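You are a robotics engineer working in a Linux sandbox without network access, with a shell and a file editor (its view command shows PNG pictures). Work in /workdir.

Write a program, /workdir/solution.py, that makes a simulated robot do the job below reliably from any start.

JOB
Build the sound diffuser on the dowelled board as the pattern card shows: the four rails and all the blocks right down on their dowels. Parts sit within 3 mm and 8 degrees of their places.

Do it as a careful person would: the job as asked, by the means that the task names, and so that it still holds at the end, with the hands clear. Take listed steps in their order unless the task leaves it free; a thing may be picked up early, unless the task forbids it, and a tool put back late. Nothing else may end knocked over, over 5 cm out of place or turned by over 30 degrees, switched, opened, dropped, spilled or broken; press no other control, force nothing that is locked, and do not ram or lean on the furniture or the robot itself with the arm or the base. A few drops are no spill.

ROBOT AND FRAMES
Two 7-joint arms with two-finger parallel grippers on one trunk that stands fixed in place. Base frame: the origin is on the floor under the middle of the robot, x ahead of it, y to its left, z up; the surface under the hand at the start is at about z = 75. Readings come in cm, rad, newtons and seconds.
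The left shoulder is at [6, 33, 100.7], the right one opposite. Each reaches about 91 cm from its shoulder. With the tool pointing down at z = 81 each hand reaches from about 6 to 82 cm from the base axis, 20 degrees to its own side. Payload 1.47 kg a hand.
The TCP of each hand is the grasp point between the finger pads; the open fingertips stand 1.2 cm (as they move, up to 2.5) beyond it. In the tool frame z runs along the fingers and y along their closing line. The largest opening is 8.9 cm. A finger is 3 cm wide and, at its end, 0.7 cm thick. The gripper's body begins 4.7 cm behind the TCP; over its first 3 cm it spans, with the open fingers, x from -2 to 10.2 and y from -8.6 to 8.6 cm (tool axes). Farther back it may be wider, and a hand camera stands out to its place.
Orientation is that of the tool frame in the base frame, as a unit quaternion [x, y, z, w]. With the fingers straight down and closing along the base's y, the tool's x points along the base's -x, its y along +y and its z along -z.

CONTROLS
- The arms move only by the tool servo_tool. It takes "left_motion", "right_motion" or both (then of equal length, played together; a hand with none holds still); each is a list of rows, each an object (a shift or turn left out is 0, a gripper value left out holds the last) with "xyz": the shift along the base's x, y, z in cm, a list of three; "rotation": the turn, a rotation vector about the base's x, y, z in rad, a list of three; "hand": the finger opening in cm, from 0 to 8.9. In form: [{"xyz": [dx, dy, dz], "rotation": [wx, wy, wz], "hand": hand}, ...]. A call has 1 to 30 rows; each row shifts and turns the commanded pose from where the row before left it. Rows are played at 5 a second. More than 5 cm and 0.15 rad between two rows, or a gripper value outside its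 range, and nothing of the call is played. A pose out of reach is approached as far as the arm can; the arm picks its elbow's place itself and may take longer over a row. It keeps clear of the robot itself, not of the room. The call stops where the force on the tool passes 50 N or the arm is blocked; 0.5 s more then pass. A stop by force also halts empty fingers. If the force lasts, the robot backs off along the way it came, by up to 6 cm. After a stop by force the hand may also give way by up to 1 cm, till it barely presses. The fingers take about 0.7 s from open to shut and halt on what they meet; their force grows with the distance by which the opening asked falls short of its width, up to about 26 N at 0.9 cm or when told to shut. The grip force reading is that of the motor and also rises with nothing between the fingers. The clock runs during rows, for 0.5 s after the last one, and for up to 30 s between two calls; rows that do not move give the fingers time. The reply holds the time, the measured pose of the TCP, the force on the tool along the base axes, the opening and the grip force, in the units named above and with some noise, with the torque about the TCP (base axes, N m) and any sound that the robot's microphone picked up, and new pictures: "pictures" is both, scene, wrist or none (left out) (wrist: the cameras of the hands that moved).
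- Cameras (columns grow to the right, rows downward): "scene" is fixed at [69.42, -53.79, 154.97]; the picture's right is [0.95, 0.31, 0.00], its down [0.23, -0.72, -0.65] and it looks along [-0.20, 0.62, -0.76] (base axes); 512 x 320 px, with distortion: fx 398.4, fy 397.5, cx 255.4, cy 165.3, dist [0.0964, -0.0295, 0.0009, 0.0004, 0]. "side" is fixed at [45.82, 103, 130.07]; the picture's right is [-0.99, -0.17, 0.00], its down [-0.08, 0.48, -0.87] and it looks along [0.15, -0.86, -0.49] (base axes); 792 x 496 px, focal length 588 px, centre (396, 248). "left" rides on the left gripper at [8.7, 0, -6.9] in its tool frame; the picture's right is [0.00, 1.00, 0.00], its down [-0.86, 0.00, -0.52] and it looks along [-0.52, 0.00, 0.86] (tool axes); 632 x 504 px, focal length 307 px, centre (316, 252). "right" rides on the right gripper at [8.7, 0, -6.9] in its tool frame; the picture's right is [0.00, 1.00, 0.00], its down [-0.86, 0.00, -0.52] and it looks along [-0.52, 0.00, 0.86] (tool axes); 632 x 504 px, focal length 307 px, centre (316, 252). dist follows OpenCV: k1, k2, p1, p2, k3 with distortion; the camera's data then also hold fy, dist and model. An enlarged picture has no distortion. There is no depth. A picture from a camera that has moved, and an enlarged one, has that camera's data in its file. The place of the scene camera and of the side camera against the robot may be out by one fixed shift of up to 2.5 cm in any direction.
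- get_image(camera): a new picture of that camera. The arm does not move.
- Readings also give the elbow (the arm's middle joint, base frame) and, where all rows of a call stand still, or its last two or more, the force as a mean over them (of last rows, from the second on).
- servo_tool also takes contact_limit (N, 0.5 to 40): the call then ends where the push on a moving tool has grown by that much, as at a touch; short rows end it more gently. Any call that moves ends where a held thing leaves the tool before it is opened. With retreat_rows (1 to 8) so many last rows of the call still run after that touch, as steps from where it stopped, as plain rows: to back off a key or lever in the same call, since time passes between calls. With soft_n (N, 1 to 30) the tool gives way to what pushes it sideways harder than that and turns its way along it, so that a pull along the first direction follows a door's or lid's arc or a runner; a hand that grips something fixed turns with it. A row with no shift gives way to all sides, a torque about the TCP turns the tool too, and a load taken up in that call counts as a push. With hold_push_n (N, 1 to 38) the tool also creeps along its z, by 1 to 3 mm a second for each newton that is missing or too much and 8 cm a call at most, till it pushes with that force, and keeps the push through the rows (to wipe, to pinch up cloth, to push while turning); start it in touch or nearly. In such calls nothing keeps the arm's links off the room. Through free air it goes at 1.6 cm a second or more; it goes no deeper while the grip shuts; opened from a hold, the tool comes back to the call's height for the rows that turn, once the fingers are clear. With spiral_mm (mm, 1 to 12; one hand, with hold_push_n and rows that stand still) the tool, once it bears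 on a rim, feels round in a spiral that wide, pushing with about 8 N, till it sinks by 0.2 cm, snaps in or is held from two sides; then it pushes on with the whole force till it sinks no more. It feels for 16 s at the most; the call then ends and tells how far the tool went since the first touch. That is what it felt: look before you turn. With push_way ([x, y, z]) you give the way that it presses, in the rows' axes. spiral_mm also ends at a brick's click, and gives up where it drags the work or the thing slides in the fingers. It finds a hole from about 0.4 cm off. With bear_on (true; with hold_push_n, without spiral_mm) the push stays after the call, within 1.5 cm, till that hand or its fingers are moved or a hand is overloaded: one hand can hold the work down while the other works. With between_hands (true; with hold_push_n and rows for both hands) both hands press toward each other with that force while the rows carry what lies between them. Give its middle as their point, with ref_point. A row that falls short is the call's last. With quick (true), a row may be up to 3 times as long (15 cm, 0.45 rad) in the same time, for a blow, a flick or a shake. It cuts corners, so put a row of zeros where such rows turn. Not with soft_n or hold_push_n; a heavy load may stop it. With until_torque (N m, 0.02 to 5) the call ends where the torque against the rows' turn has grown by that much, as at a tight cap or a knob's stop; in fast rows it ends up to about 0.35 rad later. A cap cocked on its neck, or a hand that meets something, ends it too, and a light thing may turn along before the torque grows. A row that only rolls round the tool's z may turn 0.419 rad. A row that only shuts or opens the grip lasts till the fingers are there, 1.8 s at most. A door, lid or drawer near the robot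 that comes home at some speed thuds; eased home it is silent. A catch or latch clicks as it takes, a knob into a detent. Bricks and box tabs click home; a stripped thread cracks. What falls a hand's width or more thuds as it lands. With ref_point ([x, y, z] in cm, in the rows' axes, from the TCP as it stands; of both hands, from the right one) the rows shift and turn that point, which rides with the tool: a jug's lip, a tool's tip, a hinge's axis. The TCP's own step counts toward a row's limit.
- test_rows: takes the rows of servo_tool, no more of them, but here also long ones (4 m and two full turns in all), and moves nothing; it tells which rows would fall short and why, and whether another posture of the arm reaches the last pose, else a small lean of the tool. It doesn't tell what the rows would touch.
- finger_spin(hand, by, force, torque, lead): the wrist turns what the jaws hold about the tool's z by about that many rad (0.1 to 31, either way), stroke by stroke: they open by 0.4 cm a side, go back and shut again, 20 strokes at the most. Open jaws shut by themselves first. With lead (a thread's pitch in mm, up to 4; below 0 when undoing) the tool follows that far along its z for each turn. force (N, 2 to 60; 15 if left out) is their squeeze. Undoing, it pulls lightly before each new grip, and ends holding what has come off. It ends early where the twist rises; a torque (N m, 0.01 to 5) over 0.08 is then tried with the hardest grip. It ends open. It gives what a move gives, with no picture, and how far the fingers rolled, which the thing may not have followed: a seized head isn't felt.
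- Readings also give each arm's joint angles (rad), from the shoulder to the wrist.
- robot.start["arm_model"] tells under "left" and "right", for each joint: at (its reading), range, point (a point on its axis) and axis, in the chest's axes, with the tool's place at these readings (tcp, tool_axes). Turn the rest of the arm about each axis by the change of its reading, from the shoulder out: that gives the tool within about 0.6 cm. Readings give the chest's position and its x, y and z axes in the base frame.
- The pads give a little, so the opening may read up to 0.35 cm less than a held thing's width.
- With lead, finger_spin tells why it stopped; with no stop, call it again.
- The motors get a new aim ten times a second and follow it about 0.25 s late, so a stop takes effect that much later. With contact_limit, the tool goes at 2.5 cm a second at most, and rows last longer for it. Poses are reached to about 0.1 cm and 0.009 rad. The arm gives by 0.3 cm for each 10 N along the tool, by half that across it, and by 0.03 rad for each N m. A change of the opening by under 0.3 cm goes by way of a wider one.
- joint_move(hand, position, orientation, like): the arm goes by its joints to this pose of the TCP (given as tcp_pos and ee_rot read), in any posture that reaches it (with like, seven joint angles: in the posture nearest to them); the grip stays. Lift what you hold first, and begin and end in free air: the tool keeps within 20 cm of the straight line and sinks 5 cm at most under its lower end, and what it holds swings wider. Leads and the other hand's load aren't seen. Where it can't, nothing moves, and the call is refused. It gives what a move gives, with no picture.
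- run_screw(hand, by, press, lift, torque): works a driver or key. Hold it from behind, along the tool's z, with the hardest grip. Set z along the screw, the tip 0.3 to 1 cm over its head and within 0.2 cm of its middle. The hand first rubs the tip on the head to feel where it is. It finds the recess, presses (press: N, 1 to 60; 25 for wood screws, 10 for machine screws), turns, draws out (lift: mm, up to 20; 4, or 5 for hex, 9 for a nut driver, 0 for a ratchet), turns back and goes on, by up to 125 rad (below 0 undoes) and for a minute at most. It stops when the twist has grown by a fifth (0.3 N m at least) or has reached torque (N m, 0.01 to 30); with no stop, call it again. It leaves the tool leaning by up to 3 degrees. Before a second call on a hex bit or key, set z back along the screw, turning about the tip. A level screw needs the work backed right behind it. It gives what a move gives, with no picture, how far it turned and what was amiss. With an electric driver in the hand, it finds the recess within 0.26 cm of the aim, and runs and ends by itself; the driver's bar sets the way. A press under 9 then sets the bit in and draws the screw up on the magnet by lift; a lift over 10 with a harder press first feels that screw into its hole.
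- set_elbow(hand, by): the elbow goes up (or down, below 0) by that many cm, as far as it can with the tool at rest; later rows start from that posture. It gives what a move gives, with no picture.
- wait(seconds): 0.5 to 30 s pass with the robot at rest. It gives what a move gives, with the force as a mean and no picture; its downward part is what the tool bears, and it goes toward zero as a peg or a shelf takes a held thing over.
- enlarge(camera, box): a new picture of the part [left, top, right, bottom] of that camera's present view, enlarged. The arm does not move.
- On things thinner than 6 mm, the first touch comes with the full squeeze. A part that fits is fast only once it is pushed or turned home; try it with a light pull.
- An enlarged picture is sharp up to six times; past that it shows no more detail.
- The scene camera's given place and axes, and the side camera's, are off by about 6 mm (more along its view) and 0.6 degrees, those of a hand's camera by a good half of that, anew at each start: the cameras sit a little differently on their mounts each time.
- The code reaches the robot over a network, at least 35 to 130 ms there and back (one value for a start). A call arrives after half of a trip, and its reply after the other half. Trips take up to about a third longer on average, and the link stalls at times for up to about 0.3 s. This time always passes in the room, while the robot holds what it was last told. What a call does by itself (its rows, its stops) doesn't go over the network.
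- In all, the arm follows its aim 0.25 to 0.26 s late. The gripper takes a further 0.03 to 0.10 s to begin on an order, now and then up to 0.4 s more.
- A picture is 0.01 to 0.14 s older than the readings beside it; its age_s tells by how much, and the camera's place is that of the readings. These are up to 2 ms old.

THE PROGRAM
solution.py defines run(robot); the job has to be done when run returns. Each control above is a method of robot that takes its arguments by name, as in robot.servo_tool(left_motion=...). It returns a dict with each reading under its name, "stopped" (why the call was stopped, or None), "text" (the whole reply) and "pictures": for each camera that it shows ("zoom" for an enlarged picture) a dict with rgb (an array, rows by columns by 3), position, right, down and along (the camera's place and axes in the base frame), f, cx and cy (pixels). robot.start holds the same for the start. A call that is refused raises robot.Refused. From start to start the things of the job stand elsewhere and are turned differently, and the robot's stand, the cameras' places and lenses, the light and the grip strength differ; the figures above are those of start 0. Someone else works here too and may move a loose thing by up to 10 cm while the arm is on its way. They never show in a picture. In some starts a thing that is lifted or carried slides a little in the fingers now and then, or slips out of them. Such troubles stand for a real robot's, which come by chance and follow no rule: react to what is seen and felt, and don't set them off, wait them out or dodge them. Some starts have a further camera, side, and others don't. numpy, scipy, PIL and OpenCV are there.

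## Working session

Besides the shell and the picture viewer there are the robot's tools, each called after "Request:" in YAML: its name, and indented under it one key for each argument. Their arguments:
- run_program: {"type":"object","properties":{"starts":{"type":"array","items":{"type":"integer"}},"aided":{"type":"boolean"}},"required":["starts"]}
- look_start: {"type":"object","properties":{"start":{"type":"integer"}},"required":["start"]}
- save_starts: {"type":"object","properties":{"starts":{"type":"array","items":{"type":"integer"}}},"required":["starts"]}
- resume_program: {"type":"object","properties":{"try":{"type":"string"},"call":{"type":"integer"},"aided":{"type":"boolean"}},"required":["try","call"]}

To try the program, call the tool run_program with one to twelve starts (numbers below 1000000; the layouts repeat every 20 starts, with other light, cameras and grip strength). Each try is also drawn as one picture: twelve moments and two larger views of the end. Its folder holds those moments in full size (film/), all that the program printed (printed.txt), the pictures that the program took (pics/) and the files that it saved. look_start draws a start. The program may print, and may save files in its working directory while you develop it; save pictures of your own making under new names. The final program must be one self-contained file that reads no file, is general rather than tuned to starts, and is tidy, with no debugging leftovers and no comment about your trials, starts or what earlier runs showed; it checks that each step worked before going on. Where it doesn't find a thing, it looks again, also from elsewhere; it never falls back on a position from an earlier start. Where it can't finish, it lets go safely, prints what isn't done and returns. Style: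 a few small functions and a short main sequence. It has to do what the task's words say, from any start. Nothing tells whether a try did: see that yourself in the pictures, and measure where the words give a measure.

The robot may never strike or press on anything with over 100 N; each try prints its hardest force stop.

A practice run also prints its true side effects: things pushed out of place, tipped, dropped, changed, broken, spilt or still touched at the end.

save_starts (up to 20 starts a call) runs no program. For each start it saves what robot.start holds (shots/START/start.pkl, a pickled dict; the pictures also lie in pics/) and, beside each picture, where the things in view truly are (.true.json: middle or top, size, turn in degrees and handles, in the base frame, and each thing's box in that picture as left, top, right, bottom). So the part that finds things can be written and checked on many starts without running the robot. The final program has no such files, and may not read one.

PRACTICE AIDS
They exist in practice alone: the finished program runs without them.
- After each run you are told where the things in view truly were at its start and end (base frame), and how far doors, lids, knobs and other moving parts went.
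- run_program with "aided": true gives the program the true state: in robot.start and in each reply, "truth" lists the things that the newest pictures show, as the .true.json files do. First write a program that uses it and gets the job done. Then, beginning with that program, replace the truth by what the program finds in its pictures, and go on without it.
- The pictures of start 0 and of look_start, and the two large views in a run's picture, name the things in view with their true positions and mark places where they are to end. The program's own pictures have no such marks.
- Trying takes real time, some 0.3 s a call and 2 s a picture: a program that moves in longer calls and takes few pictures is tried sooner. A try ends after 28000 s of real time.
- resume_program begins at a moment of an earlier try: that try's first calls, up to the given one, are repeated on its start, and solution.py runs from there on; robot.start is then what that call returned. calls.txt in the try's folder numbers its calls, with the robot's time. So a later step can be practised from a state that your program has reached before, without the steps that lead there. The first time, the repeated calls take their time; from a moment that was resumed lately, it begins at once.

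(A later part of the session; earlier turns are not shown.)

```bash
cd /workdir; cat > dev/brief.sh <<'E'
grep -v "  move \|look left\|look right\|STOP stopped in row .*touch$\|> release\|> lower\|> take_stock\|> calibrate\|> find_pattern" runs/$1/log.txt | sed 's/  */ /g; s/ r=[0-9]*//' | cut -c1-${2:-150}
E
bash dev/brief.sh 009_start0 | sed -n '28,140p'
```

```text
[78 t=180] load 0.90 in hand [ 4.04 -0.09 -1.9 ] [179.9 -0.1 -0.1] was [ 4.05 -0.11 -1.88] [179.9 -0.1 -0.1]
[81 t=186] < lower True high -0.06 entry 2.6
[83 t=189] > move_aside teal@[58.19 44.44 80. ] [9.2 0. 0. ] 
[83 t=189] > pick left teal@[58.19 44.44 80. ] [9.2 0. 0. ] [0. 0. 4.] [180. 0. 0.] 
[85 t=192] fit teal 0.80 [58.05 44.51 80. ] [9.1 0. 0. ] moved [-0.12 0.09 0. ] [-0. 0. 0.]
[89 t=201] > set_down left teal@[38.67 31.52 80. ] [9.1 0. 0. ] 
[91 t=203] load 0.72 in hand [-0.2 -0.06 -4.04] [179.8 0.9 0.6] was [-0.05 -0. -4.04] [-180. -0.4 0. ]
[95 t=213] > pick left rail@[54.93 36.67 76.3 ] [-3.2 0. 0. ] [ 2. -0. 1.8] [180. 0. 0.] 
[97 t=216] fit rail 1.00 [54.99 36.66 76.3 ] [-3.2 0. 0. ] moved [0.06 0. 0. ] [-0. 0. 0.]
[101 t=227] > seat slot rail [ 0.8 -9.5] [0. 0. 0.] [0. 0. 0.] 
[104 t=234] fit board 0.88 [55.78 18.03 75.9 ] [-6. 0. 0.] moved [0.11 0.02 0. ] [0.1 0. 0. ]
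[104 t=234] load 0.90 in hand [ 2. -0.03 -1.88] [179.9 -0.5 -0. ] was [ 2.03 0. -1.84] [180. -0.5 0. ]
[107 t=240] < lower True high -0.01 entry 2.6
[109 t=243] > pick left cream@[ 45.93 -17.19 77.5 ] [7.1 0. 0. ] [0. 0. 1.5] [0. 0. 0.] 
[111 t=248] fit cream 1.00 [ 45.85 -17.24 77.5 ] [6.3 0. 0. ] moved [-0.09 -0.03 0. ] [-0.7 0. 0. ]
[115 t=258] > seat slot cream [-6.5 2.2] [0. 0. 0.] [180. 0. 0.] 
[118 t=267] fit board 0.73 [55.74 18.01 75.9 ] [-6.2 0. 0. ] moved [-0.04 -0.02 0. ] [-0.2 0. 0. ]
[118 t=267] load 0.85 in hand [ 0.1 -0.02 -1.55] [-0.3 -1.3 -0.3] was [-0.02 -0. -1.49] [ 0. 0.1 -0. ]
[121 t=272] < lower False high 1.49 entry 2.6
[124 t=275] fit board 0.79 [55.79 18.04 75.9 ] [-6.1 0. 0. ] moved [0.05 0.03 0. ] [0. 0. 0.]
[124 t=275] load 0.83 in hand [ 0.06 -0.04 -1.55] [-0.2 -1.2 -0.3] was [ 0.1 -0.02 -1.55] [-0.3 -1.3 -0.3]
[127 t=279] < lower False high 1.35 entry 2.6
[130 t=282] fit board 0.81 [55.75 18.02 75.9 ] [-6.1 0. 0. ] moved [-0.03 -0.02 0. ] [0. 0. 0.]
[130 t=282] load 0.83 in hand [ 0.07 -0.02 -1.56] [-0.2 -1.2 -0.3] was [ 0.06 -0.04 -1.55] [-0.2 -1.2 -0.3]
[133 t=287] < lower False high 1.34 entry 2.6
[136 t=289] fit board 0.81 [55.76 18.02 75.9 ] [-6.2 0. 0. ] moved [ 0. -0.01 0. ] [-0. 0. 0.]
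[136 t=289] load 0.84 in hand [ 0.05 -0.05 -1.56] [-0.2 -1.2 -0.3] was [ 0.07 -0.02 -1.56] [-0.2 -1.2 -0.3]
[139 t=294] < lower False high 1.38 entry 2.6
[140 t=295] !!! TROUBLE a cream part does not go onto its dowels
[140 t=295] > recover 
[140 t=295] > set_down left cream@[ 43.26 -16.48 77.5 ] [174. 0. 0.] 
[143 t=300] load 0.89 in hand [ 0.1 -0.06 -1.6 ] [-0.2 -1.3 -1. ] was [ 0.05 -0.05 -1.56] [-0.2 -1.2 -0.3]
[149 t=315] fit board 0.95 [55.75 18.06 75.9 ] [-6.1 0. 0. ] moved [-0.01 0.05 0. ] [0.1 0. 0. ]
[149 t=315] > pick left cream@[ 43.26 -16.52 77.5 ] [173.9 0. 0. ] [0. 0. 1.5] [0. 0. 0.] 
[151 t=320] fit cream 0.98 [ 43.32 -16.55 77.5 ] [174.5 0. 0. ] moved [-0.07 0.03 0. ] [0.6 0. 0. ]
[155 t=330] > seat slot cream [-6.5 2.2] [0. 0. 0.] [180. 0. 0.] 
[158 t=338] fit board 0.72 [55.76 18.01 75.9 ] [-6.2 0. 0. ] moved [ 0.02 -0.05 0. ] [-0.1 0. 0. ]
[158 t=338] load 0.88 in hand [ 0.06 -0.06 -1.59] [-0.6 -1. -0.7] was [ 0.03 0. -1.5 ] [ 0. 0.3 -0. ]
[161 t=342] < lower False high 1.46 entry 2.6
[164 t=344] fit board 0.70 [55.76 18.01 75.9 ] [-6.2 0. 0. ] moved [-0.01 -0.01 0. ] [0. 0. 0.]
[164 t=344] load 0.86 in hand [ 0.06 -0.04 -1.61] [-0.5 -1. -0.4] was [ 0.06 -0.06 -1.59] [-0.6 -1. -0.7]
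[167 t=349] < lower False high 1.40 entry 2.6
[170 t=352] fit board 0.79 [55.75 18.02 75.9 ] [-6.1 0. 0. ] moved [-0. 0.01 0. ] [0.1 0. 0. ]
[170 t=352] load 0.86 in hand [ 0.06 -0.02 -1.58] [-0.5 -1. -0.4] was [ 0.06 -0.04 -1.61] [-0.5 -1. -0.4]
[173 t=357] < lower False high 1.45 entry 2.6
[176 t=359] fit board 0.81 [55.75 18.02 75.9 ] [-6.1 0. 0. ] moved [-0.01 -0.01 0. ] [-0. 0. 0.]
[176 t=359] load 0.87 in hand [ 0.03 -0.02 -1.59] [-0.4 -1. -0.4] was [ 0.06 -0.02 -1.58] [-0.5 -1. -0.4]
[179 t=364] < lower False high 1.46 entry 2.6
[180 t=366] !!! TROUBLE a cream part does not go onto its dowels
[180 t=366] > recover 
[180 t=366] > set_down left cream@[ 43.25 -16.48 77.5 ] [174.1 0. 0. ] 
[183 t=370] load 0.85 in hand [ 0.06 -0.08 -1.56] [-0.2 1.1 -0.5] was [ 0.03 -0.02 -1.59] [-0.4 -1. -0.4]
[189 t=384] fit board 0.95 [55.74 18.04 75.9 ] [-6. 0. 0.] moved [-0.01 0.03 0. ] [0.1 0. 0. ]
[189 t=384] > pick left cream@[ 43.28 -16.5 77.5 ] [174.2 0. 0. ] [0. 0. 1.5] [0. 0. 0.] 
[191 t=388] fit cream 0.96 [ 43.29 -16.56 77.5 ] [174.6 0. 0. ] moved [-0.01 0.06 0. ] [0.4 0. 0. ]
[195 t=398] > seat slot cream [-2.2 6.5] [0. 0. 0.] [90. 0. 0.] 
[198 t=406] fit board 0.74 [55.69 17.98 75.9 ] [-6.1 0. 0. ] moved [-0.05 -0.07 0. ] [-0. 0. 0.]
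[198 t=406] load 0.98 in hand [ 0.04 0.02 -1.52] [ 0.1 -1.2 -0. ] was [ 0.03 0. -1.48] [-0. 0.2 -0. ]
[201 t=412] < lower True high -0.02 entry 2.6
[203 t=415] > pick left cream@[50.81 56.78 77.5 ] [9.8 0. 0. ] [0. 0. 1.5] [180. 0. 0.] 
[205 t=419] fit cream 0.84 [50.77 56.86 77.5 ] [8.3 0. 0. ] moved [-0.03 0.09 0. ] [-1.5 0. 0. ]
[209 t=429] > seat slot cream [-6.5 2.2] [0. 0. 0.] [0. 0. 0.] 
[212 t=435] fit board 0.88 [55.76 18.05 75.9 ] [-6.1 0. 0. ] moved [0.07 0.08 0. ] [-0. 0. 0.]
[212 t=435] load 0.80 in hand [ 0.1 -0.04 -1.57] [179.9 1. 0.4] was [ 0. -0. -1.52] [-180. -0.3 0. ]
[216 t=442] < lower False high 1.51 entry 5.0
[219 t=445] fit board 0.81 [55.78 18.03 75.9 ] [-6.1 0. 0. ] moved [ 0.02 -0.02 0. ] [-0. 0. 0.]
[219 t=445] load 0.79 in hand [ 0.05 -0.04 -1.57] [-180. 0.9 0.5] was [ 0.1 -0.04 -1.57] [179.9 1. 0.4]
[223 t=453] < lower False high 1.42 entry 5.0
[226 t=455] fit board 0.80 [55.78 18.02 75.9 ] [-6.2 0. 0. ] moved [-0. -0.01 0. ] [-0. 0. 0.]
[226 t=455] load 0.73 in hand [ 0.05 -0.01 -1.51] [-180. -1.2 0.6] was [ 0.05 -0.04 -1.57] [-180. 0.9 0.5]
[230 t=464] < lower True high 0.05 entry 5.0
[232 t=467] > pick left cream@[40.38 -0.31 77.5 ] [-21.6 0. 0. ] [0. 0. 1.5] [90. 0. 0.] 
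[234 t=470] fit cream 1.00 [40.27 -0.33 77.5 ] [-22.3 0. 0. ] moved [-0.09 -0.06 0. ] [-0.6 0. 0. ]
[238 t=481] > seat slot cream [ 2.2 -2.2] [0. 0. 0.] [180. 0. 0.] 
[241 t=491] fit board 0.72 [55.69 18.11 75.9 ] [-6.2 0. 0. ] moved [-0.1 0.09 0. ] [-0. 0. 0.]
[241 t=491] load 0.85 in hand [ 0. -0.08 -1.56] [-90.5 -0.1 1. ] was [-0.1 -0. -1.49] [-90. -0. -0.2]
[244 t=496] < lower False high 1.41 entry 1.7
[247 t=498] fit board 0.74 [55.66 18.12 75.9 ] [-6.2 0. 0. ] moved [-0.03 0.01 0. ] [0. 0. 0.]
[247 t=498] load 0.83 in hand [-0.02 -0.08 -1.58] [-90.4 0.2 0.9] was [ 0. -0.08 -1.56] [-90.5 -0.1 1. ]
[250 t=502] < lower False high 1.38 entry 1.7
[253 t=504] fit board 0.77 [55.66 18.12 75.9 ] [-6.2 0. 0. ] moved [-0. -0. 0.] [0. 0. 0.]
[253 t=504] load 0.85 in hand [-0.02 -0.08 -1.56] [-90.4 -0. 1. ] was [-0.02 -0.08 -1.58] [-90.4 0.2 0.9]
[256 t=508] < lower False high 1.40 entry 1.7
[259 t=510] fit board 0.82 [55.69 18.14 75.9 ] [-6.1 0. 0. ] moved [0.03 0.02 0. ] [0.1 0. 0. ]
[259 t=510] load 0.84 in hand [-0.05 -0.09 -1.55] [-90.3 0.2 1. ] was [-0.02 -0.08 -1.56] [-90.4 -0. 1. ]
[262 t=515] < lower False high 1.38 entry 1.7
[263 t=516] !!! TROUBLE a cream part does not go onto its dowels
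[263 t=516] > recover 
[263 t=516] > set_down left cream@[38.69 1.64 77.5 ] [174. 0. 0.] 
[266 t=519] load 0.84 in hand [-0.04 -0.1 -1.59] [-91.1 -0.9 2. ] was [-0.05 -0.09 -1.55] [-90.3 0.2 1. ]
[272 t=533] fit board 0.96 [55.76 18.06 75.9 ] [-6. 0. 0.] moved [0.06 0.13 0. ] [0.1 0. 0. ]
[272 t=533] > pick left cream@[38.78 1.59 77.5 ] [174.1 0. 0. ] [0. 0. 1.5] [0. 0. 0.] 
[274 t=537] fit cream 0.94 [38.87 1.58 77.5 ] [175.2 0. 0. ] moved [-0.09 -0. 0. ] [1.1 0. 0. ]
[278 t=547] > seat slot cream [ 2.2 -2.2] [0. 0. 0.] [-90. 0. 0.] 
[281 t=555] fit board 0.74 [55.65 18.13 75.9 ] [-6.2 0. 0. ] moved [-0.11 0.05 0. ] [-0.1 0. 0. ]
[281 t=555] load 0.60 in hand [ 0.03 -0.06 -1.61] [-0.7 2.6 -0.7] was [-0.07 0. -1.53] [-0. 0.6 -0. ]
[284 t=560] < lower True high 0.01 entry 1.7
[286 t=563] > pick left cream@[41.06 41.97 77.5 ] [-0.5 0. 0. ] [0. 0. 2.8] [90. 0. 0.] 
[288 t=568] fit cream 0.78 [41.01 41.8 77.5 ] [-0.4 0. 0. ] moved [-0.04 -0.17 0. ] [0.1 0. 0. ]
[292 t=578] > seat slot cream [-6.5 -6.5] [0. 0. 0.] [180. 0. 0.] 
[295 t=587] fit board 0.80 [55.65 18.13 75.9 ] [-6.2 0. 0. ] moved [0. 0. 0.] [-0. 0. 0.]
[295 t=587] load 0.80 in hand [ 0.25 -0.06 -3.4 ] [-90.5 0.3 -3. ] was [ 0.06 -0. -2.79] [-90. -0. -0.2]
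[298 t=593] < lower True high -0.04 entry 2.6
[300 t=596] > pick left orange@[49.77 -7.95 78.75] [9. 0. 0.] [0. 0. 2.75] [0. 0. 0.] 
[303 t=604] fit orange 0.89 [49.68 -8.02 78.75] [8.5 0. 0. ] moved [-0.11 -0.05 0. ] [-0.5 0. 0. ]
[307 t=612] > seat slot orange [ 6.5 -6.5] [0. 0. 0.] [-90. 0. 0.] 
[311 t=624] fit board 0.83 [55.66 18.12 75.9 ] [-6. 0. 0.] moved [ 0.01 -0.01 0. ] [0.2 0. 0. ]
[311 t=624] load 0.82 in hand [-0.01 -0.1 -2.8 ] [-0.3 0.5 -0.1] was [-0.04 0. -2.75] [ 0. 0.1 -0. ]
[315 t=631] < lower False high 1.42 entry 5.0
[318 t=634] fit board 0.83 [55.68 18.13 75.9 ] [-5.9 0. 0. ] moved [0.02 0.01 0. ] [0.1 0. 0. ]
[318 t=634] load 0.85 in hand [-0.04 -0.09 -2.77] [-0.7 -1.1 -0.1] was [-0.01 -0.1 -2.8 ] [-0.3 0.5 -0.1]
[322 t=642] < lower False high 1.50 entry 5.0
[325 t=644] fit board 0.80 [55.69 18.12 75.9 ] [-5.9 0. 0. ] moved [ 0.01 -0. 0. ] [-0. 0. 0.]
```

```bash
cd /workdir && ls && cat src/a_model.py
```

```text
build.py
dev
dump.py
dump.txt
mont.py
pics
runs
shots
solution.py
src
start0
"""Builds the sound diffuser: four rails, then the blocks from the shortest to the tallest.

All parts are found and followed with the hand cameras, by fitting their edges. Lengths are in cm,
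angles in degrees, and a pose is a 4 x 4 matrix in the base frame. A hand's pose has its z pointing
up along the fingers, its y along their closing line and its x away from its camera.
"""
import itertools

import cv2
import numpy as np
from scipy.optimize import linear_sum_assignment
from scipy.spatial import Delaunay
from scipy.spatial.transform import Rotation

TABLE = 75.0
BOARD_SIZE = (20.58, 20.58, 1.8)
DOWEL_HEIGHT = 1.7
PITCH = 4.31
RAIL_LINE, RAIL_SHIFT, RAIL_HOLE = 9.5, 0.8, 6.02
WIDTH = 4.12
SIZES = {"rail": (18.8, 1.6, 2.6), "cream": (WIDTH, WIDTH, 5.0), "orange": (WIDTH, WIDTH, 7.5),
         "teal": (WIDTH, WIDTH, 10.0), "brown": (WIDTH, WIDTH, 12.5)}
COLOURS = ("cream", "orange", "teal", "brown")
SHADES = {"rail": (1.5, 0.19, 0.2), "cream": (1.57, 0.19, 0.33), "orange": (1.43, 0.55, 0.74),
          "teal": (1.41, -0.28, 0.14), "brown": (1.31, 0.4, 0.31)}


class Trouble(Exception):
    """A step did not work."""


# ---------------------------------------------------------------- shapes

def frame(position=(0, 0, 0), yaw=0.0, pitch=0.0):
    pose = np.eye(4)
    pose[:3, :3] = Rotation.from_euler("ZY", [yaw, pitch], degrees=True).as_matrix()
    pose[:3, 3] = position
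    return pose


def twist(step):
    """The pose reached by a shift and a rotation vector (rad), given as six numbers."""
    pose = frame(step[:3])
    pose[:3, :3] = Rotation.from_rotvec(step[3:]).as_matrix()
    return pose


def raised(pose, by):
    return frame((0, 0, by)) @ pose


def inverse(pose):
    return np.linalg.inv(pose)


def apply(pose, points):
    return np.asarray(points) @ pose[:3, :3].T + pose[:3, 3]


def unit(vectors):
    return vectors / np.maximum(np.linalg.norm(vectors, axis=-1, keepdims=True), 1e-9)


def heading(pose):
    return np.degrees(np.arctan2(pose[1, 0], pose[0, 0]))


def rotation_of(pose):
    return Rotation.from_matrix(pose[:3, :3])


def wrap(angle, period=360):
    return (angle + period / 2) % period - period / 2


def ring(centre, radius, angles):
    """Points and tangents of a level circle."""
    out = np.c_[np.cos(angles), np.sin(angles), 0 * angles]
    return centre + radius * out, np.cross([0, 0, 1], out)


class Box:
    """A box with slightly rounded edges; its pose is that of its middle."""

    def __init__(self, pose, size, rounding=0.0):
        self.pose, self.half, self.rounding = pose, np.array(size) / 2, rounding

    @property
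    def centre(self):
        return self.pose[:3, 3]

    def boxes(self):
        return [self]

    def tops(self):
        return [(np.eye(4), self.half)]

    def distance(self, points):
        return np.linalg.norm(np.maximum(abs(apply(inverse(self.pose), points)) - self.half, 0), axis=-1)

    def corners(self):
        return apply(self.pose, self.half * list(itertools.product((-1, 1), repeat=3)))

    def underside(self):
        """Points that cover the bottom face."""
        xs, ys = (np.linspace(-half, half, int(half / 0.3) + 2) for half in self.half[:2])
        return apply(self.pose, np.stack(np.meshgrid(xs, ys, [-self.half[2]]), -1).reshape(-1, 3))

    def hides(self, eye, points):
        local = inverse(self.pose)
        start = apply(local, eye)
        ray = apply(local, points) - start + 1e-9
        near, far = (-self.half - start) / ray, (self.half - start) / ray
        enter, leave = np.minimum(near, far).max(1), np.maximum(near, far).min(1)
        return (enter < leave) & (leave > 0) & (leave < 1)

    def contour(self, view):
        """Points and tangents along the edges that face the camera."""
        eye = apply(inverse(self.pose), view.eye)
        reach = np.linalg.norm(eye)
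        points, tangents = [], []
        for a, sb, sc in itertools.product(range(3), (-1, 1), (-1, 1)):
            along, nb, nc = np.roll(np.eye(3), -a, 0) * [[1], [sb], [sc]]
            corner = (nb + nc) * self.half
            facing = np.array([(eye - corner) @ nb, (eye - corner) @ nc])
            widths = facing * 2 * abs(np.array([nc, nb]) @ self.half) * view.f / reach ** 2
            if facing.max() <= 0 or ((widths > 0) & (widths < 2.5)).any():
                continue
            out = unit(nb + nc) if facing.min() > 0 else unit(abs(facing[1]) * nb + abs(facing[0]) * nc)
            count = int(np.clip(2 * self.half[a] * view.f / reach / 7, 3, 24))
            steps = np.linspace(-1, 1, count) * (self.half[a] - 0.35)
            points.append(corner + self.rounding * (out - nb - nc) + np.outer(steps, along))
            tangents.append(np.tile(along, (count, 1)))
        return self.in_base(points, tangents)

    def in_base(self, points, tangents):
        empty = [np.zeros((0, 3))]
        return apply(self.pose, np.vstack(empty + points)), np.vstack(empty + tangents) @ self.pose[:3, :3].T


class Part(Box):
    """A rail or a block; its z points away from the face that goes onto the board."""

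    def __init__(self, kind, pose):
        super().__init__(pose, SIZES[kind], 0.06 if kind == "rail" else 0.1)
        self.kind = kind

    def contour(self, view):
        points, tangents = super().contour(view)
        if self.kind == "rail" and apply(inverse(self.pose), view.eye)[2] > self.half[2]:
            holes = [ring([x, 0, self.half[2]], 0.33, np.arange(8) * np.pi / 4) for x in (-RAIL_HOLE, RAIL_HOLE)]
            more = self.in_base(*map(list, zip(*holes)))
            points, tangents = np.vstack([points, more[0]]), np.vstack([tangents, more[1]])
        return points, tangents


class Slot:
    """The place of one part, in the board's frame."""

    def __init__(self, kind, x, y, yaw=0):
        self.kind, self.filled = kind, False
        self.pose = frame((x, y, (BOARD_SIZE[2] + SIZES[kind][2]) / 2), yaw)

    def dowels(self):
        spots = ((-RAIL_HOLE, 0.3), (RAIL_HOLE, 0.3)) if self.kind == "rail" else ((0, 0.4),)
        return [(apply(self.pose, [x, 0, -SIZES[self.kind][2] / 2]), radius) for x, radius in spots]


class Board(Box):
    """The board with its dowels and with the parts that sit on it."""

    def __init__(self, pose):
        super().__init__(pose, BOARD_SIZE, 0.06)
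        self.kind = "board"
        sides = [frame(yaw=yaw) @ frame((RAIL_LINE, RAIL_SHIFT, 0), 90) for yaw in (0, 90, 180, 270)]
        self.rails = [Slot("rail", *side[:2, 3], heading(side)) for side in sides]
        self.lay_out([["cream"] * 4] * 4)

    def lay_out(self, pattern):
        self.slots = self.rails + [Slot(pattern[i][j], (i - 1.5) * PITCH, (j - 1.5) * PITCH)
                                   for i in range(4) for j in range(4)]

    def part_in(self, slot):
        return Part(slot.kind, self.pose @ slot.pose)

    def boxes(self):
        return [self] + [self.part_in(slot) for slot in self.slots if slot.filled]

    def tops(self):
        return super().tops() + [(slot.pose, np.array(SIZES[slot.kind]) / 2) for slot in self.slots if slot.filled]

    def contour(self, view):
        eye = apply(inverse(self.pose), view.eye)
        points, tangents = [], []
        for foot, radius in (dowel for slot in self.slots if not slot.filled for dowel in slot.dowels()):
            ray = eye - foot
            if np.hypot(*ray[:2]) > 0.25 * ray[2]:
                bearing = np.arctan2(ray[1], ray[0])
                arc, arc_tangents = ring(foot, radius, bearing + np.array([-0.7, 0, 0.7]))
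                flanks = ring(foot, radius, bearing + np.array([-1, 1]) * np.pi / 2)[0]
                points += [arc, flanks + [0, 0, 0.4], flanks + [0, 0, 0.9]]
                tangents += [arc_tangents, np.tile([0, 0, 1.0], (4, 1))]
        pieces = [super().contour(view), self.in_base(points, tangents)]
        pieces += [part.contour(view) for part in self.boxes()[1:]]
        return np.vstack([piece[0] for piece in pieces]), np.vstack([piece[1] for piece in pieces])


def fingertip(opening):
    """How far the fingertips stand beyond the TCP."""
    return np.sqrt(5.5 ** 2 - (opening / 2 - 0.9) ** 2) - 3.0


def gripper_boxes(pose, opening):
    """The gripper as boxes, last of all those of the camera and the wrist."""
    tip, side = fingertip(opening), opening / 2
    shapes = [((0, 0, 9.5), (4.6, 10.6, 9.8))]
    for sign in (-1, 1):
        shapes.append(((0, sign * (side + 0.6), 2.5 - tip), (3.4, 1.3, 5.1)))
        shapes += [((0, sign * (side + 1.3 + 0.6 * k), 6.1 + 0.9 * k - tip), (4.0, 2.8 + 1.2 * k, 4.0))
                   for k in range(3)]
    shapes += [((-8.7, 0, 9.3), (3.2, 2.8, 6.0)), ((1.2, 0, 10.5), (10.0, 10.6, 6.0))]
    return [Box(pose @ frame(middle), size) for middle, size in shapes]
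```

```bash
cd /workdir && cat src/b_vision.py
```

```text
# ---------------------------------------------------------------- seeing

ON_TABLE = np.eye(6)[[0, 1, 5]]
CELL = 0.2


class View:
    """A hand camera's picture. `camera.mount` is the measured error of that camera's given pose."""

    def __init__(self, picture, camera, hand_pose, opening):
        self.camera, self.gripper = camera, gripper_boxes(hand_pose, opening)[:-2]
        self.given = frame(picture["position"])
        axes = np.array([picture["right"], picture["down"], picture["along"]]).T
        self.given[:3, :3] = Rotation.from_matrix(axes).as_matrix()
        self.f, self.middle = picture["f"], np.array([picture["cx"], picture["cy"]]) - 0.5
        self.image = cv2.GaussianBlur(np.asarray(picture["rgb"], np.float32), (0, 0), 0.7)

    @property
    def pose(self):
        return self.given @ self.camera.mount

    @property
    def eye(self):
        return self.pose[:3, 3]

    def project(self, points):
        local = apply(inverse(self.pose), points)
        return self.f * local[..., :2] / np.maximum(local[..., 2:], 1e-3) + self.middle

    def sees(self, points, others=()):
        seen = (abs(self.project(points) - self.middle) < self.middle - 4).all(1)
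        eye = self.eye
        for box in [*self.gripper, *others]:
            seen[seen] = ~box.hides(eye, points[seen])
        return seen

    def sample(self, pixels):
        pixels = np.asarray(pixels, np.float32)
        return cv2.remap(self.image, pixels[..., 0], pixels[..., 1], cv2.INTER_LINEAR,
                         borderMode=cv2.BORDER_REPLICATE)


class Edges:
    """The picture's contrast across the visible edges of a body, up to `reach` pixels to each side."""

    def __init__(self, view, body, others, reach):
        points, tangents = body.contour(view)
        seen = view.sees(points, [box for other in {body, *others} for box in other.boxes()])
        points, tangents = points[seen], tangents[seen]
        self.count, self.offsets = len(points), np.arange(-reach, reach + 0.25, 0.5)
        if not self.count:
            return
        pixels = view.project(points)
        along = unit(view.project(points + 0.01 * tangents) - pixels)
        across = along @ [[0, 1], [-1, 0]]
        line = pixels[:, None] + np.arange(-reach - 1, reach + 1.25, 0.5)[:, None] * across[:, None]
        colours = sum(view.sample(line + k * along[:, None]) for k in (-1.5, 0, 1.5)) / 3
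        self.slope = np.linalg.norm(colours[:, 4:] - colours[:, :-4], axis=2)
        self.contrast = self.slope / (np.linalg.norm(colours[:, 2:-2], axis=2) + 35)
        local = apply(inverse(view.pose), points)
        gradient = np.c_[across, -(across * local[:, :2]).sum(1) / local[:, 2]] * view.f / local[:, 2:]
        self.by_mount = -np.c_[gradient, np.cross(local, gradient)]
        local, gradient = apply(inverse(body.pose), points), gradient @ view.pose[:3, :3].T @ body.pose[:3, :3]
        self.by_body = np.c_[gradient, np.cross(local, gradient)]

    def peaks(self):
        """Per point: the offset of the clearest edge near by, and how clear it is (0 to 1)."""
        left, middle, right = self.slope[:, :-2], self.slope[:, 1:-1], self.slope[:, 2:]
        offsets = self.offsets[1:-1] + 0.25 * (left - right) / np.minimum(left - 2 * middle + right, -1e-6)
        contrast = self.contrast[:, 1:-1] * ((middle >= left) & (middle >= right))
        best = (contrast / (1 + (self.offsets[1:-1] / self.offsets[-1] * 2) ** 2)).argmax(1)
        rows = np.arange(self.count)
        clear = np.clip((contrast[rows, best] - 0.025) / 0.1, 0, 1)
        return np.where(clear > 0, offsets[rows, best], 0), clear


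def edges_in(views, body, others, reach):
    return [edges for edges in (Edges(view, body, others, reach) for view in views) if edges.count]


def sweep(body, views, others, moves, spans):
    """Moves the body to where its edges match best, by up to `spans` along each of its `moves`."""
    found = edges_in(views, body, others, 40)
    if not found:
        return
    rates = np.vstack([edges.by_body for edges in found]) @ moves.T
    contrast = np.vstack([edges.contrast for edges in found])
    contrast = np.sqrt(np.minimum(contrast, 0.4))
    contrast = cv2.GaussianBlur(contrast, (9, 1), 1.5) - cv2.GaussianBlur(contrast, (41, 1), 8)
    counts = np.clip(np.percentile(abs(rates), 85, axis=0) * spans / 1.5, 1, 12).astype(int)
    grid = np.array(list(itertools.product(*(np.linspace(-s, s, 2 * n + 1) for s, n in zip(spans, counts)))))
    keep = np.arange(0, len(rates), len(rates) // 400 + 1)
    columns = np.clip(np.rint(rates[keep] @ grid.T * 2 + 80), 0, 160).astype(int)
    score = contrast[keep[:, None], columns].mean(0) - 0.01 * np.linalg.norm(grid / spans, axis=1)
    body.pose = body.pose @ twist(grid[score.argmax()] @ moves)


def solve(rates, offsets, clear, stiffness):
    """A robust least-squares step."""
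    step = np.zeros(rates.shape[1])
    for tolerance in (3, 1.5, 0.8, 0.5, 0.5):
        weights = clear / (1 + ((offsets - rates @ step) / tolerance) ** 2)
        step = np.linalg.solve(rates.T * weights @ rates + np.diag(stiffness), rates.T @ (weights * offsets))
    return step


def match(body, views, others):
    """How much of the body's outline the pictures show (0 to 1), and at how many points they could."""
    peaks = [edges.peaks() for edges in edges_in(views, body, others, 3)]
    if not peaks:
        return 0.0, 0
    offsets, clear = np.hstack(peaks)
    return float(np.mean(clear * (abs(offsets) < 1.3))), len(clear)


def refine(body, views, others, moves, spans):
    """Draws the body's edges onto the nearest ones in the pictures and tells how well it then matches."""
    for reach in (4, 3, 2):
        found = edges_in(views, body, others, reach)
        if found:
            rates = np.vstack([edges.by_body for edges in found]) @ moves.T
            offsets, clear = np.hstack([edges.peaks() for edges in found])
            body.pose = body.pose @ twist(solve(rates, offsets, clear, 1 / np.square(spans)) @ moves)
    return match(body, views, others)[0]


def fit(body, views, others=(), moves=ON_TABLE, spans=(0.6, 0.6, 0.1)):
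    """Fits the body's pose to the pictures and tells how well it then matches."""
    sweep(body, views, others, moves, np.array(spans))
    return refine(body, views, others, moves, spans)


def fit_mount(camera, board, views, others, moves):
    """Fits the camera's mount, and the board along its `moves`, to pictures of the board."""
    for reach in (9, 7, 5, 4, 3, 2, 2):
        found = edges_in(views, board, others, reach)
        if found:
            rates = np.vstack([np.c_[edges.by_mount, edges.by_body @ moves.T] for edges in found])
            offsets, clear = np.hstack([edges.peaks() for edges in found])
            step = solve(rates, offsets, clear, np.r_[[10] * 3, [1e4] * 3, [10] * len(moves)])
            camera.mount = camera.mount @ twist(step[:6])
            board.pose = board.pose @ twist(step[6:] @ moves)
    return match(board, views, others)[0]


def edge_field(views, xs, ys, z):
    """The edges that the pictures agree on in the level plane z, as complex numbers of twice their direction."""
    grid = np.stack([*np.meshgrid(xs, ys, indexing="ij"), np.full((len(xs), len(ys)), z)], -1)
    total, cover = np.zeros(grid.shape[:2], np.complex64), np.zeros(grid.shape[:2], np.float32)
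    for view in views:
        coarse = grid[2::4, 2::4]
        steep = np.clip((unit(view.eye - coarse)[..., 2] - 0.45) / 0.35, 0, 1)
        weight = steep * view.sees(coarse.reshape(-1, 3)).reshape(steep.shape)
        if not weight.any():
            continue
        weight = cv2.resize(cv2.erode(weight.astype(np.float32), None), grid.shape[1::-1])
        plane = view.sample(view.project(grid))
        slope = cv2.Sobel(plane, -1, 0, 1, scale=0.25) + 1j * cv2.Sobel(plane, -1, 1, 0, scale=0.25)
        field = (slope ** 2).sum(2) / (np.linalg.norm(plane, axis=2) + 35) ** 2
        total += weight * field / (abs(field) + 0.03)
        cover += weight
    field = total / (cover + 0.3)
    return cv2.GaussianBlur(field.real, (0, 0), 1) + 1j * cv2.GaussianBlur(field.imag, (0, 0), 1)


def top_sides(body, yaw):
    """The sides of the body's top faces at that yaw: height, direction of the normal, and points."""
    for (pose, half), (axis, sign) in itertools.product(body.tops(), itertools.product((0, 1), (-1, 1))):
        pose = frame(yaw=yaw) @ pose
        points = np.zeros((int(3 + 1.2 * half[1 - axis]), 3))
        points[:, axis], points[:, 2] = sign * half[axis], half[2]
        points[:, 1 - axis] = np.linspace(-1, 1, len(points)) * (half[1 - axis] - 0.4)
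        points = apply(pose, points)
        yield round(body.centre[2] + points[0, 2], 1), np.radians(heading(pose) + 90 * axis), points[:, :2]


def search(body, views, area, yaws, count):
    """The likeliest poses of a level body in the area (x from, x to, y from, y to), with their scores."""
    pad = int(np.hypot(*body.half[:2]) / CELL) + 2
    xs, ys = (np.arange(low - pad * CELL, high + pad * CELL, CELL) for low, high in (area[:2], area[2:]))
    rows, columns = len(xs) - 2 * pad, len(ys) - 2 * pad
    fields, best, best_yaw = {}, np.zeros((rows, columns), np.float32), np.zeros((rows, columns))
    for yaw in yaws:
        sides = []
        for z, normal, points in top_sides(body, yaw):
            if z not in fields:
                fields[z] = edge_field(views, xs, ys, z)
            line = sum(fields[z][i:i + rows, j:j + columns] for i, j in np.rint(points / CELL).astype(int) + pad)
            sides.append(np.sqrt(np.maximum((line * np.complex64(np.exp(-2j * normal))).real / len(points), 0)))
        score = np.mean(sides, 0) ** 2
        best_yaw[score > best] = yaw
        best = np.maximum(best, score)
    peaks = np.argwhere((best == cv2.dilate(best, np.ones((9, 9)))) & (best > 0.03))
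    peaks = sorted(map(tuple, peaks), key=lambda peak: -best[peak])[:count]
    return [(best[i, j], frame((xs[i + pad], ys[j + pad], body.centre[2]), best_yaw[i, j])) for i, j in peaks]



def shade(colours):
    """Brightness, red over green and green over blue, on a log scale."""
    return np.log(colours + 8.0) @ [[0.1, 1, 0], [0.1, -1, 1], [0.1, 0, -1]]


def has_its_colour(part, views, others):
    points = apply(part.pose, part.half * list(itertools.product((-0.5, 0, 0.5), (-0.5, 0, 0.5), [1])))
    boxes = [box for other in others if other is not part for box in other.boxes()]
    colours = np.vstack([view.sample(view.project(points[None]))[0, view.sees(points, boxes)] for view in views])
    return len(colours) > 0 and np.linalg.norm(shade(np.median(colours, 0)) - SHADES[part.kind]) < 0.33


def card_cells(view, board):
    """The shades and the pose of the 4 x 4 coloured cells that stand tilted behind the board."""
    plane, steps, pad = frame(board.centre + (21, 0, 5), pitch=-30), np.arange(-24, 24, CELL), 40
    grid = apply(plane, np.stack(np.meshgrid(steps, steps, [0], indexing="ij"), -1)[:, :, 0])
    shades = shade(view.sample(view.project(grid)))
    shades[~view.sees(grid.reshape(-1, 3)).reshape(grid.shape[:2])] = 0
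    beside_numbers = np.zeros((13, 11))
    beside_numbers[[0, 1, -2, -1]] = 1 / 44
    gaps = np.linalg.norm(shades[:, :, None] - [SHADES[colour] for colour in COLOURS], axis=-1)
    gaps, shades = (cv2.filter2D(image.astype(np.float32), -1, beside_numbers) for image in (gaps, shades))
    lattice = np.array(list(itertools.product(np.arange(4) - 1.5, np.arange(4) - 1.5, [0])))
    fits, span = [], len(steps) - 2 * pad
    for size, yaw in itertools.product(np.arange(3.0, 3.9, 0.2), range(-12, 13, 4)):
        cells = np.rint(apply(frame(yaw=yaw), size * lattice)[:, :2] / CELL).astype(int) + pad
        cost = np.sort(np.stack([gaps[i:i + span:2, j:j + span:2] for i, j in cells], -1))[..., :4].mean((2, 3))
        shift = 2 * np.array(np.unravel_index(cost.argmin(), cost.shape))
        fits.append((cost.min(), shades[tuple((cells + shift).T)], plane @ frame((*steps[shift + pad], 0), yaw)))
    return min(fits, key=lambda one: one[0])[1:]


def read_card(view, board):
    """The card's pattern (rows away from the robot, columns to the left) and its stand; None where it is unclear."""
    shades, pose = card_cells(view, board)
    colours = np.repeat(COLOURS, 4)
    gaps = shades[:, None] - shades.mean(0) - [SHADES[colour] for colour in colours]
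    gaps = np.linalg.norm(gaps - gaps.mean((0, 1)), axis=-1)
    cells, chosen = linear_sum_assignment(gaps ** 2)
    if (gaps[cells, chosen] > np.minimum(gaps.min(1), 0.22)).any():
        return None
    return colours[chosen].reshape(4, 4).tolist(), Box(pose @ frame((1, 0, -4)), (21, 19, 9))
```

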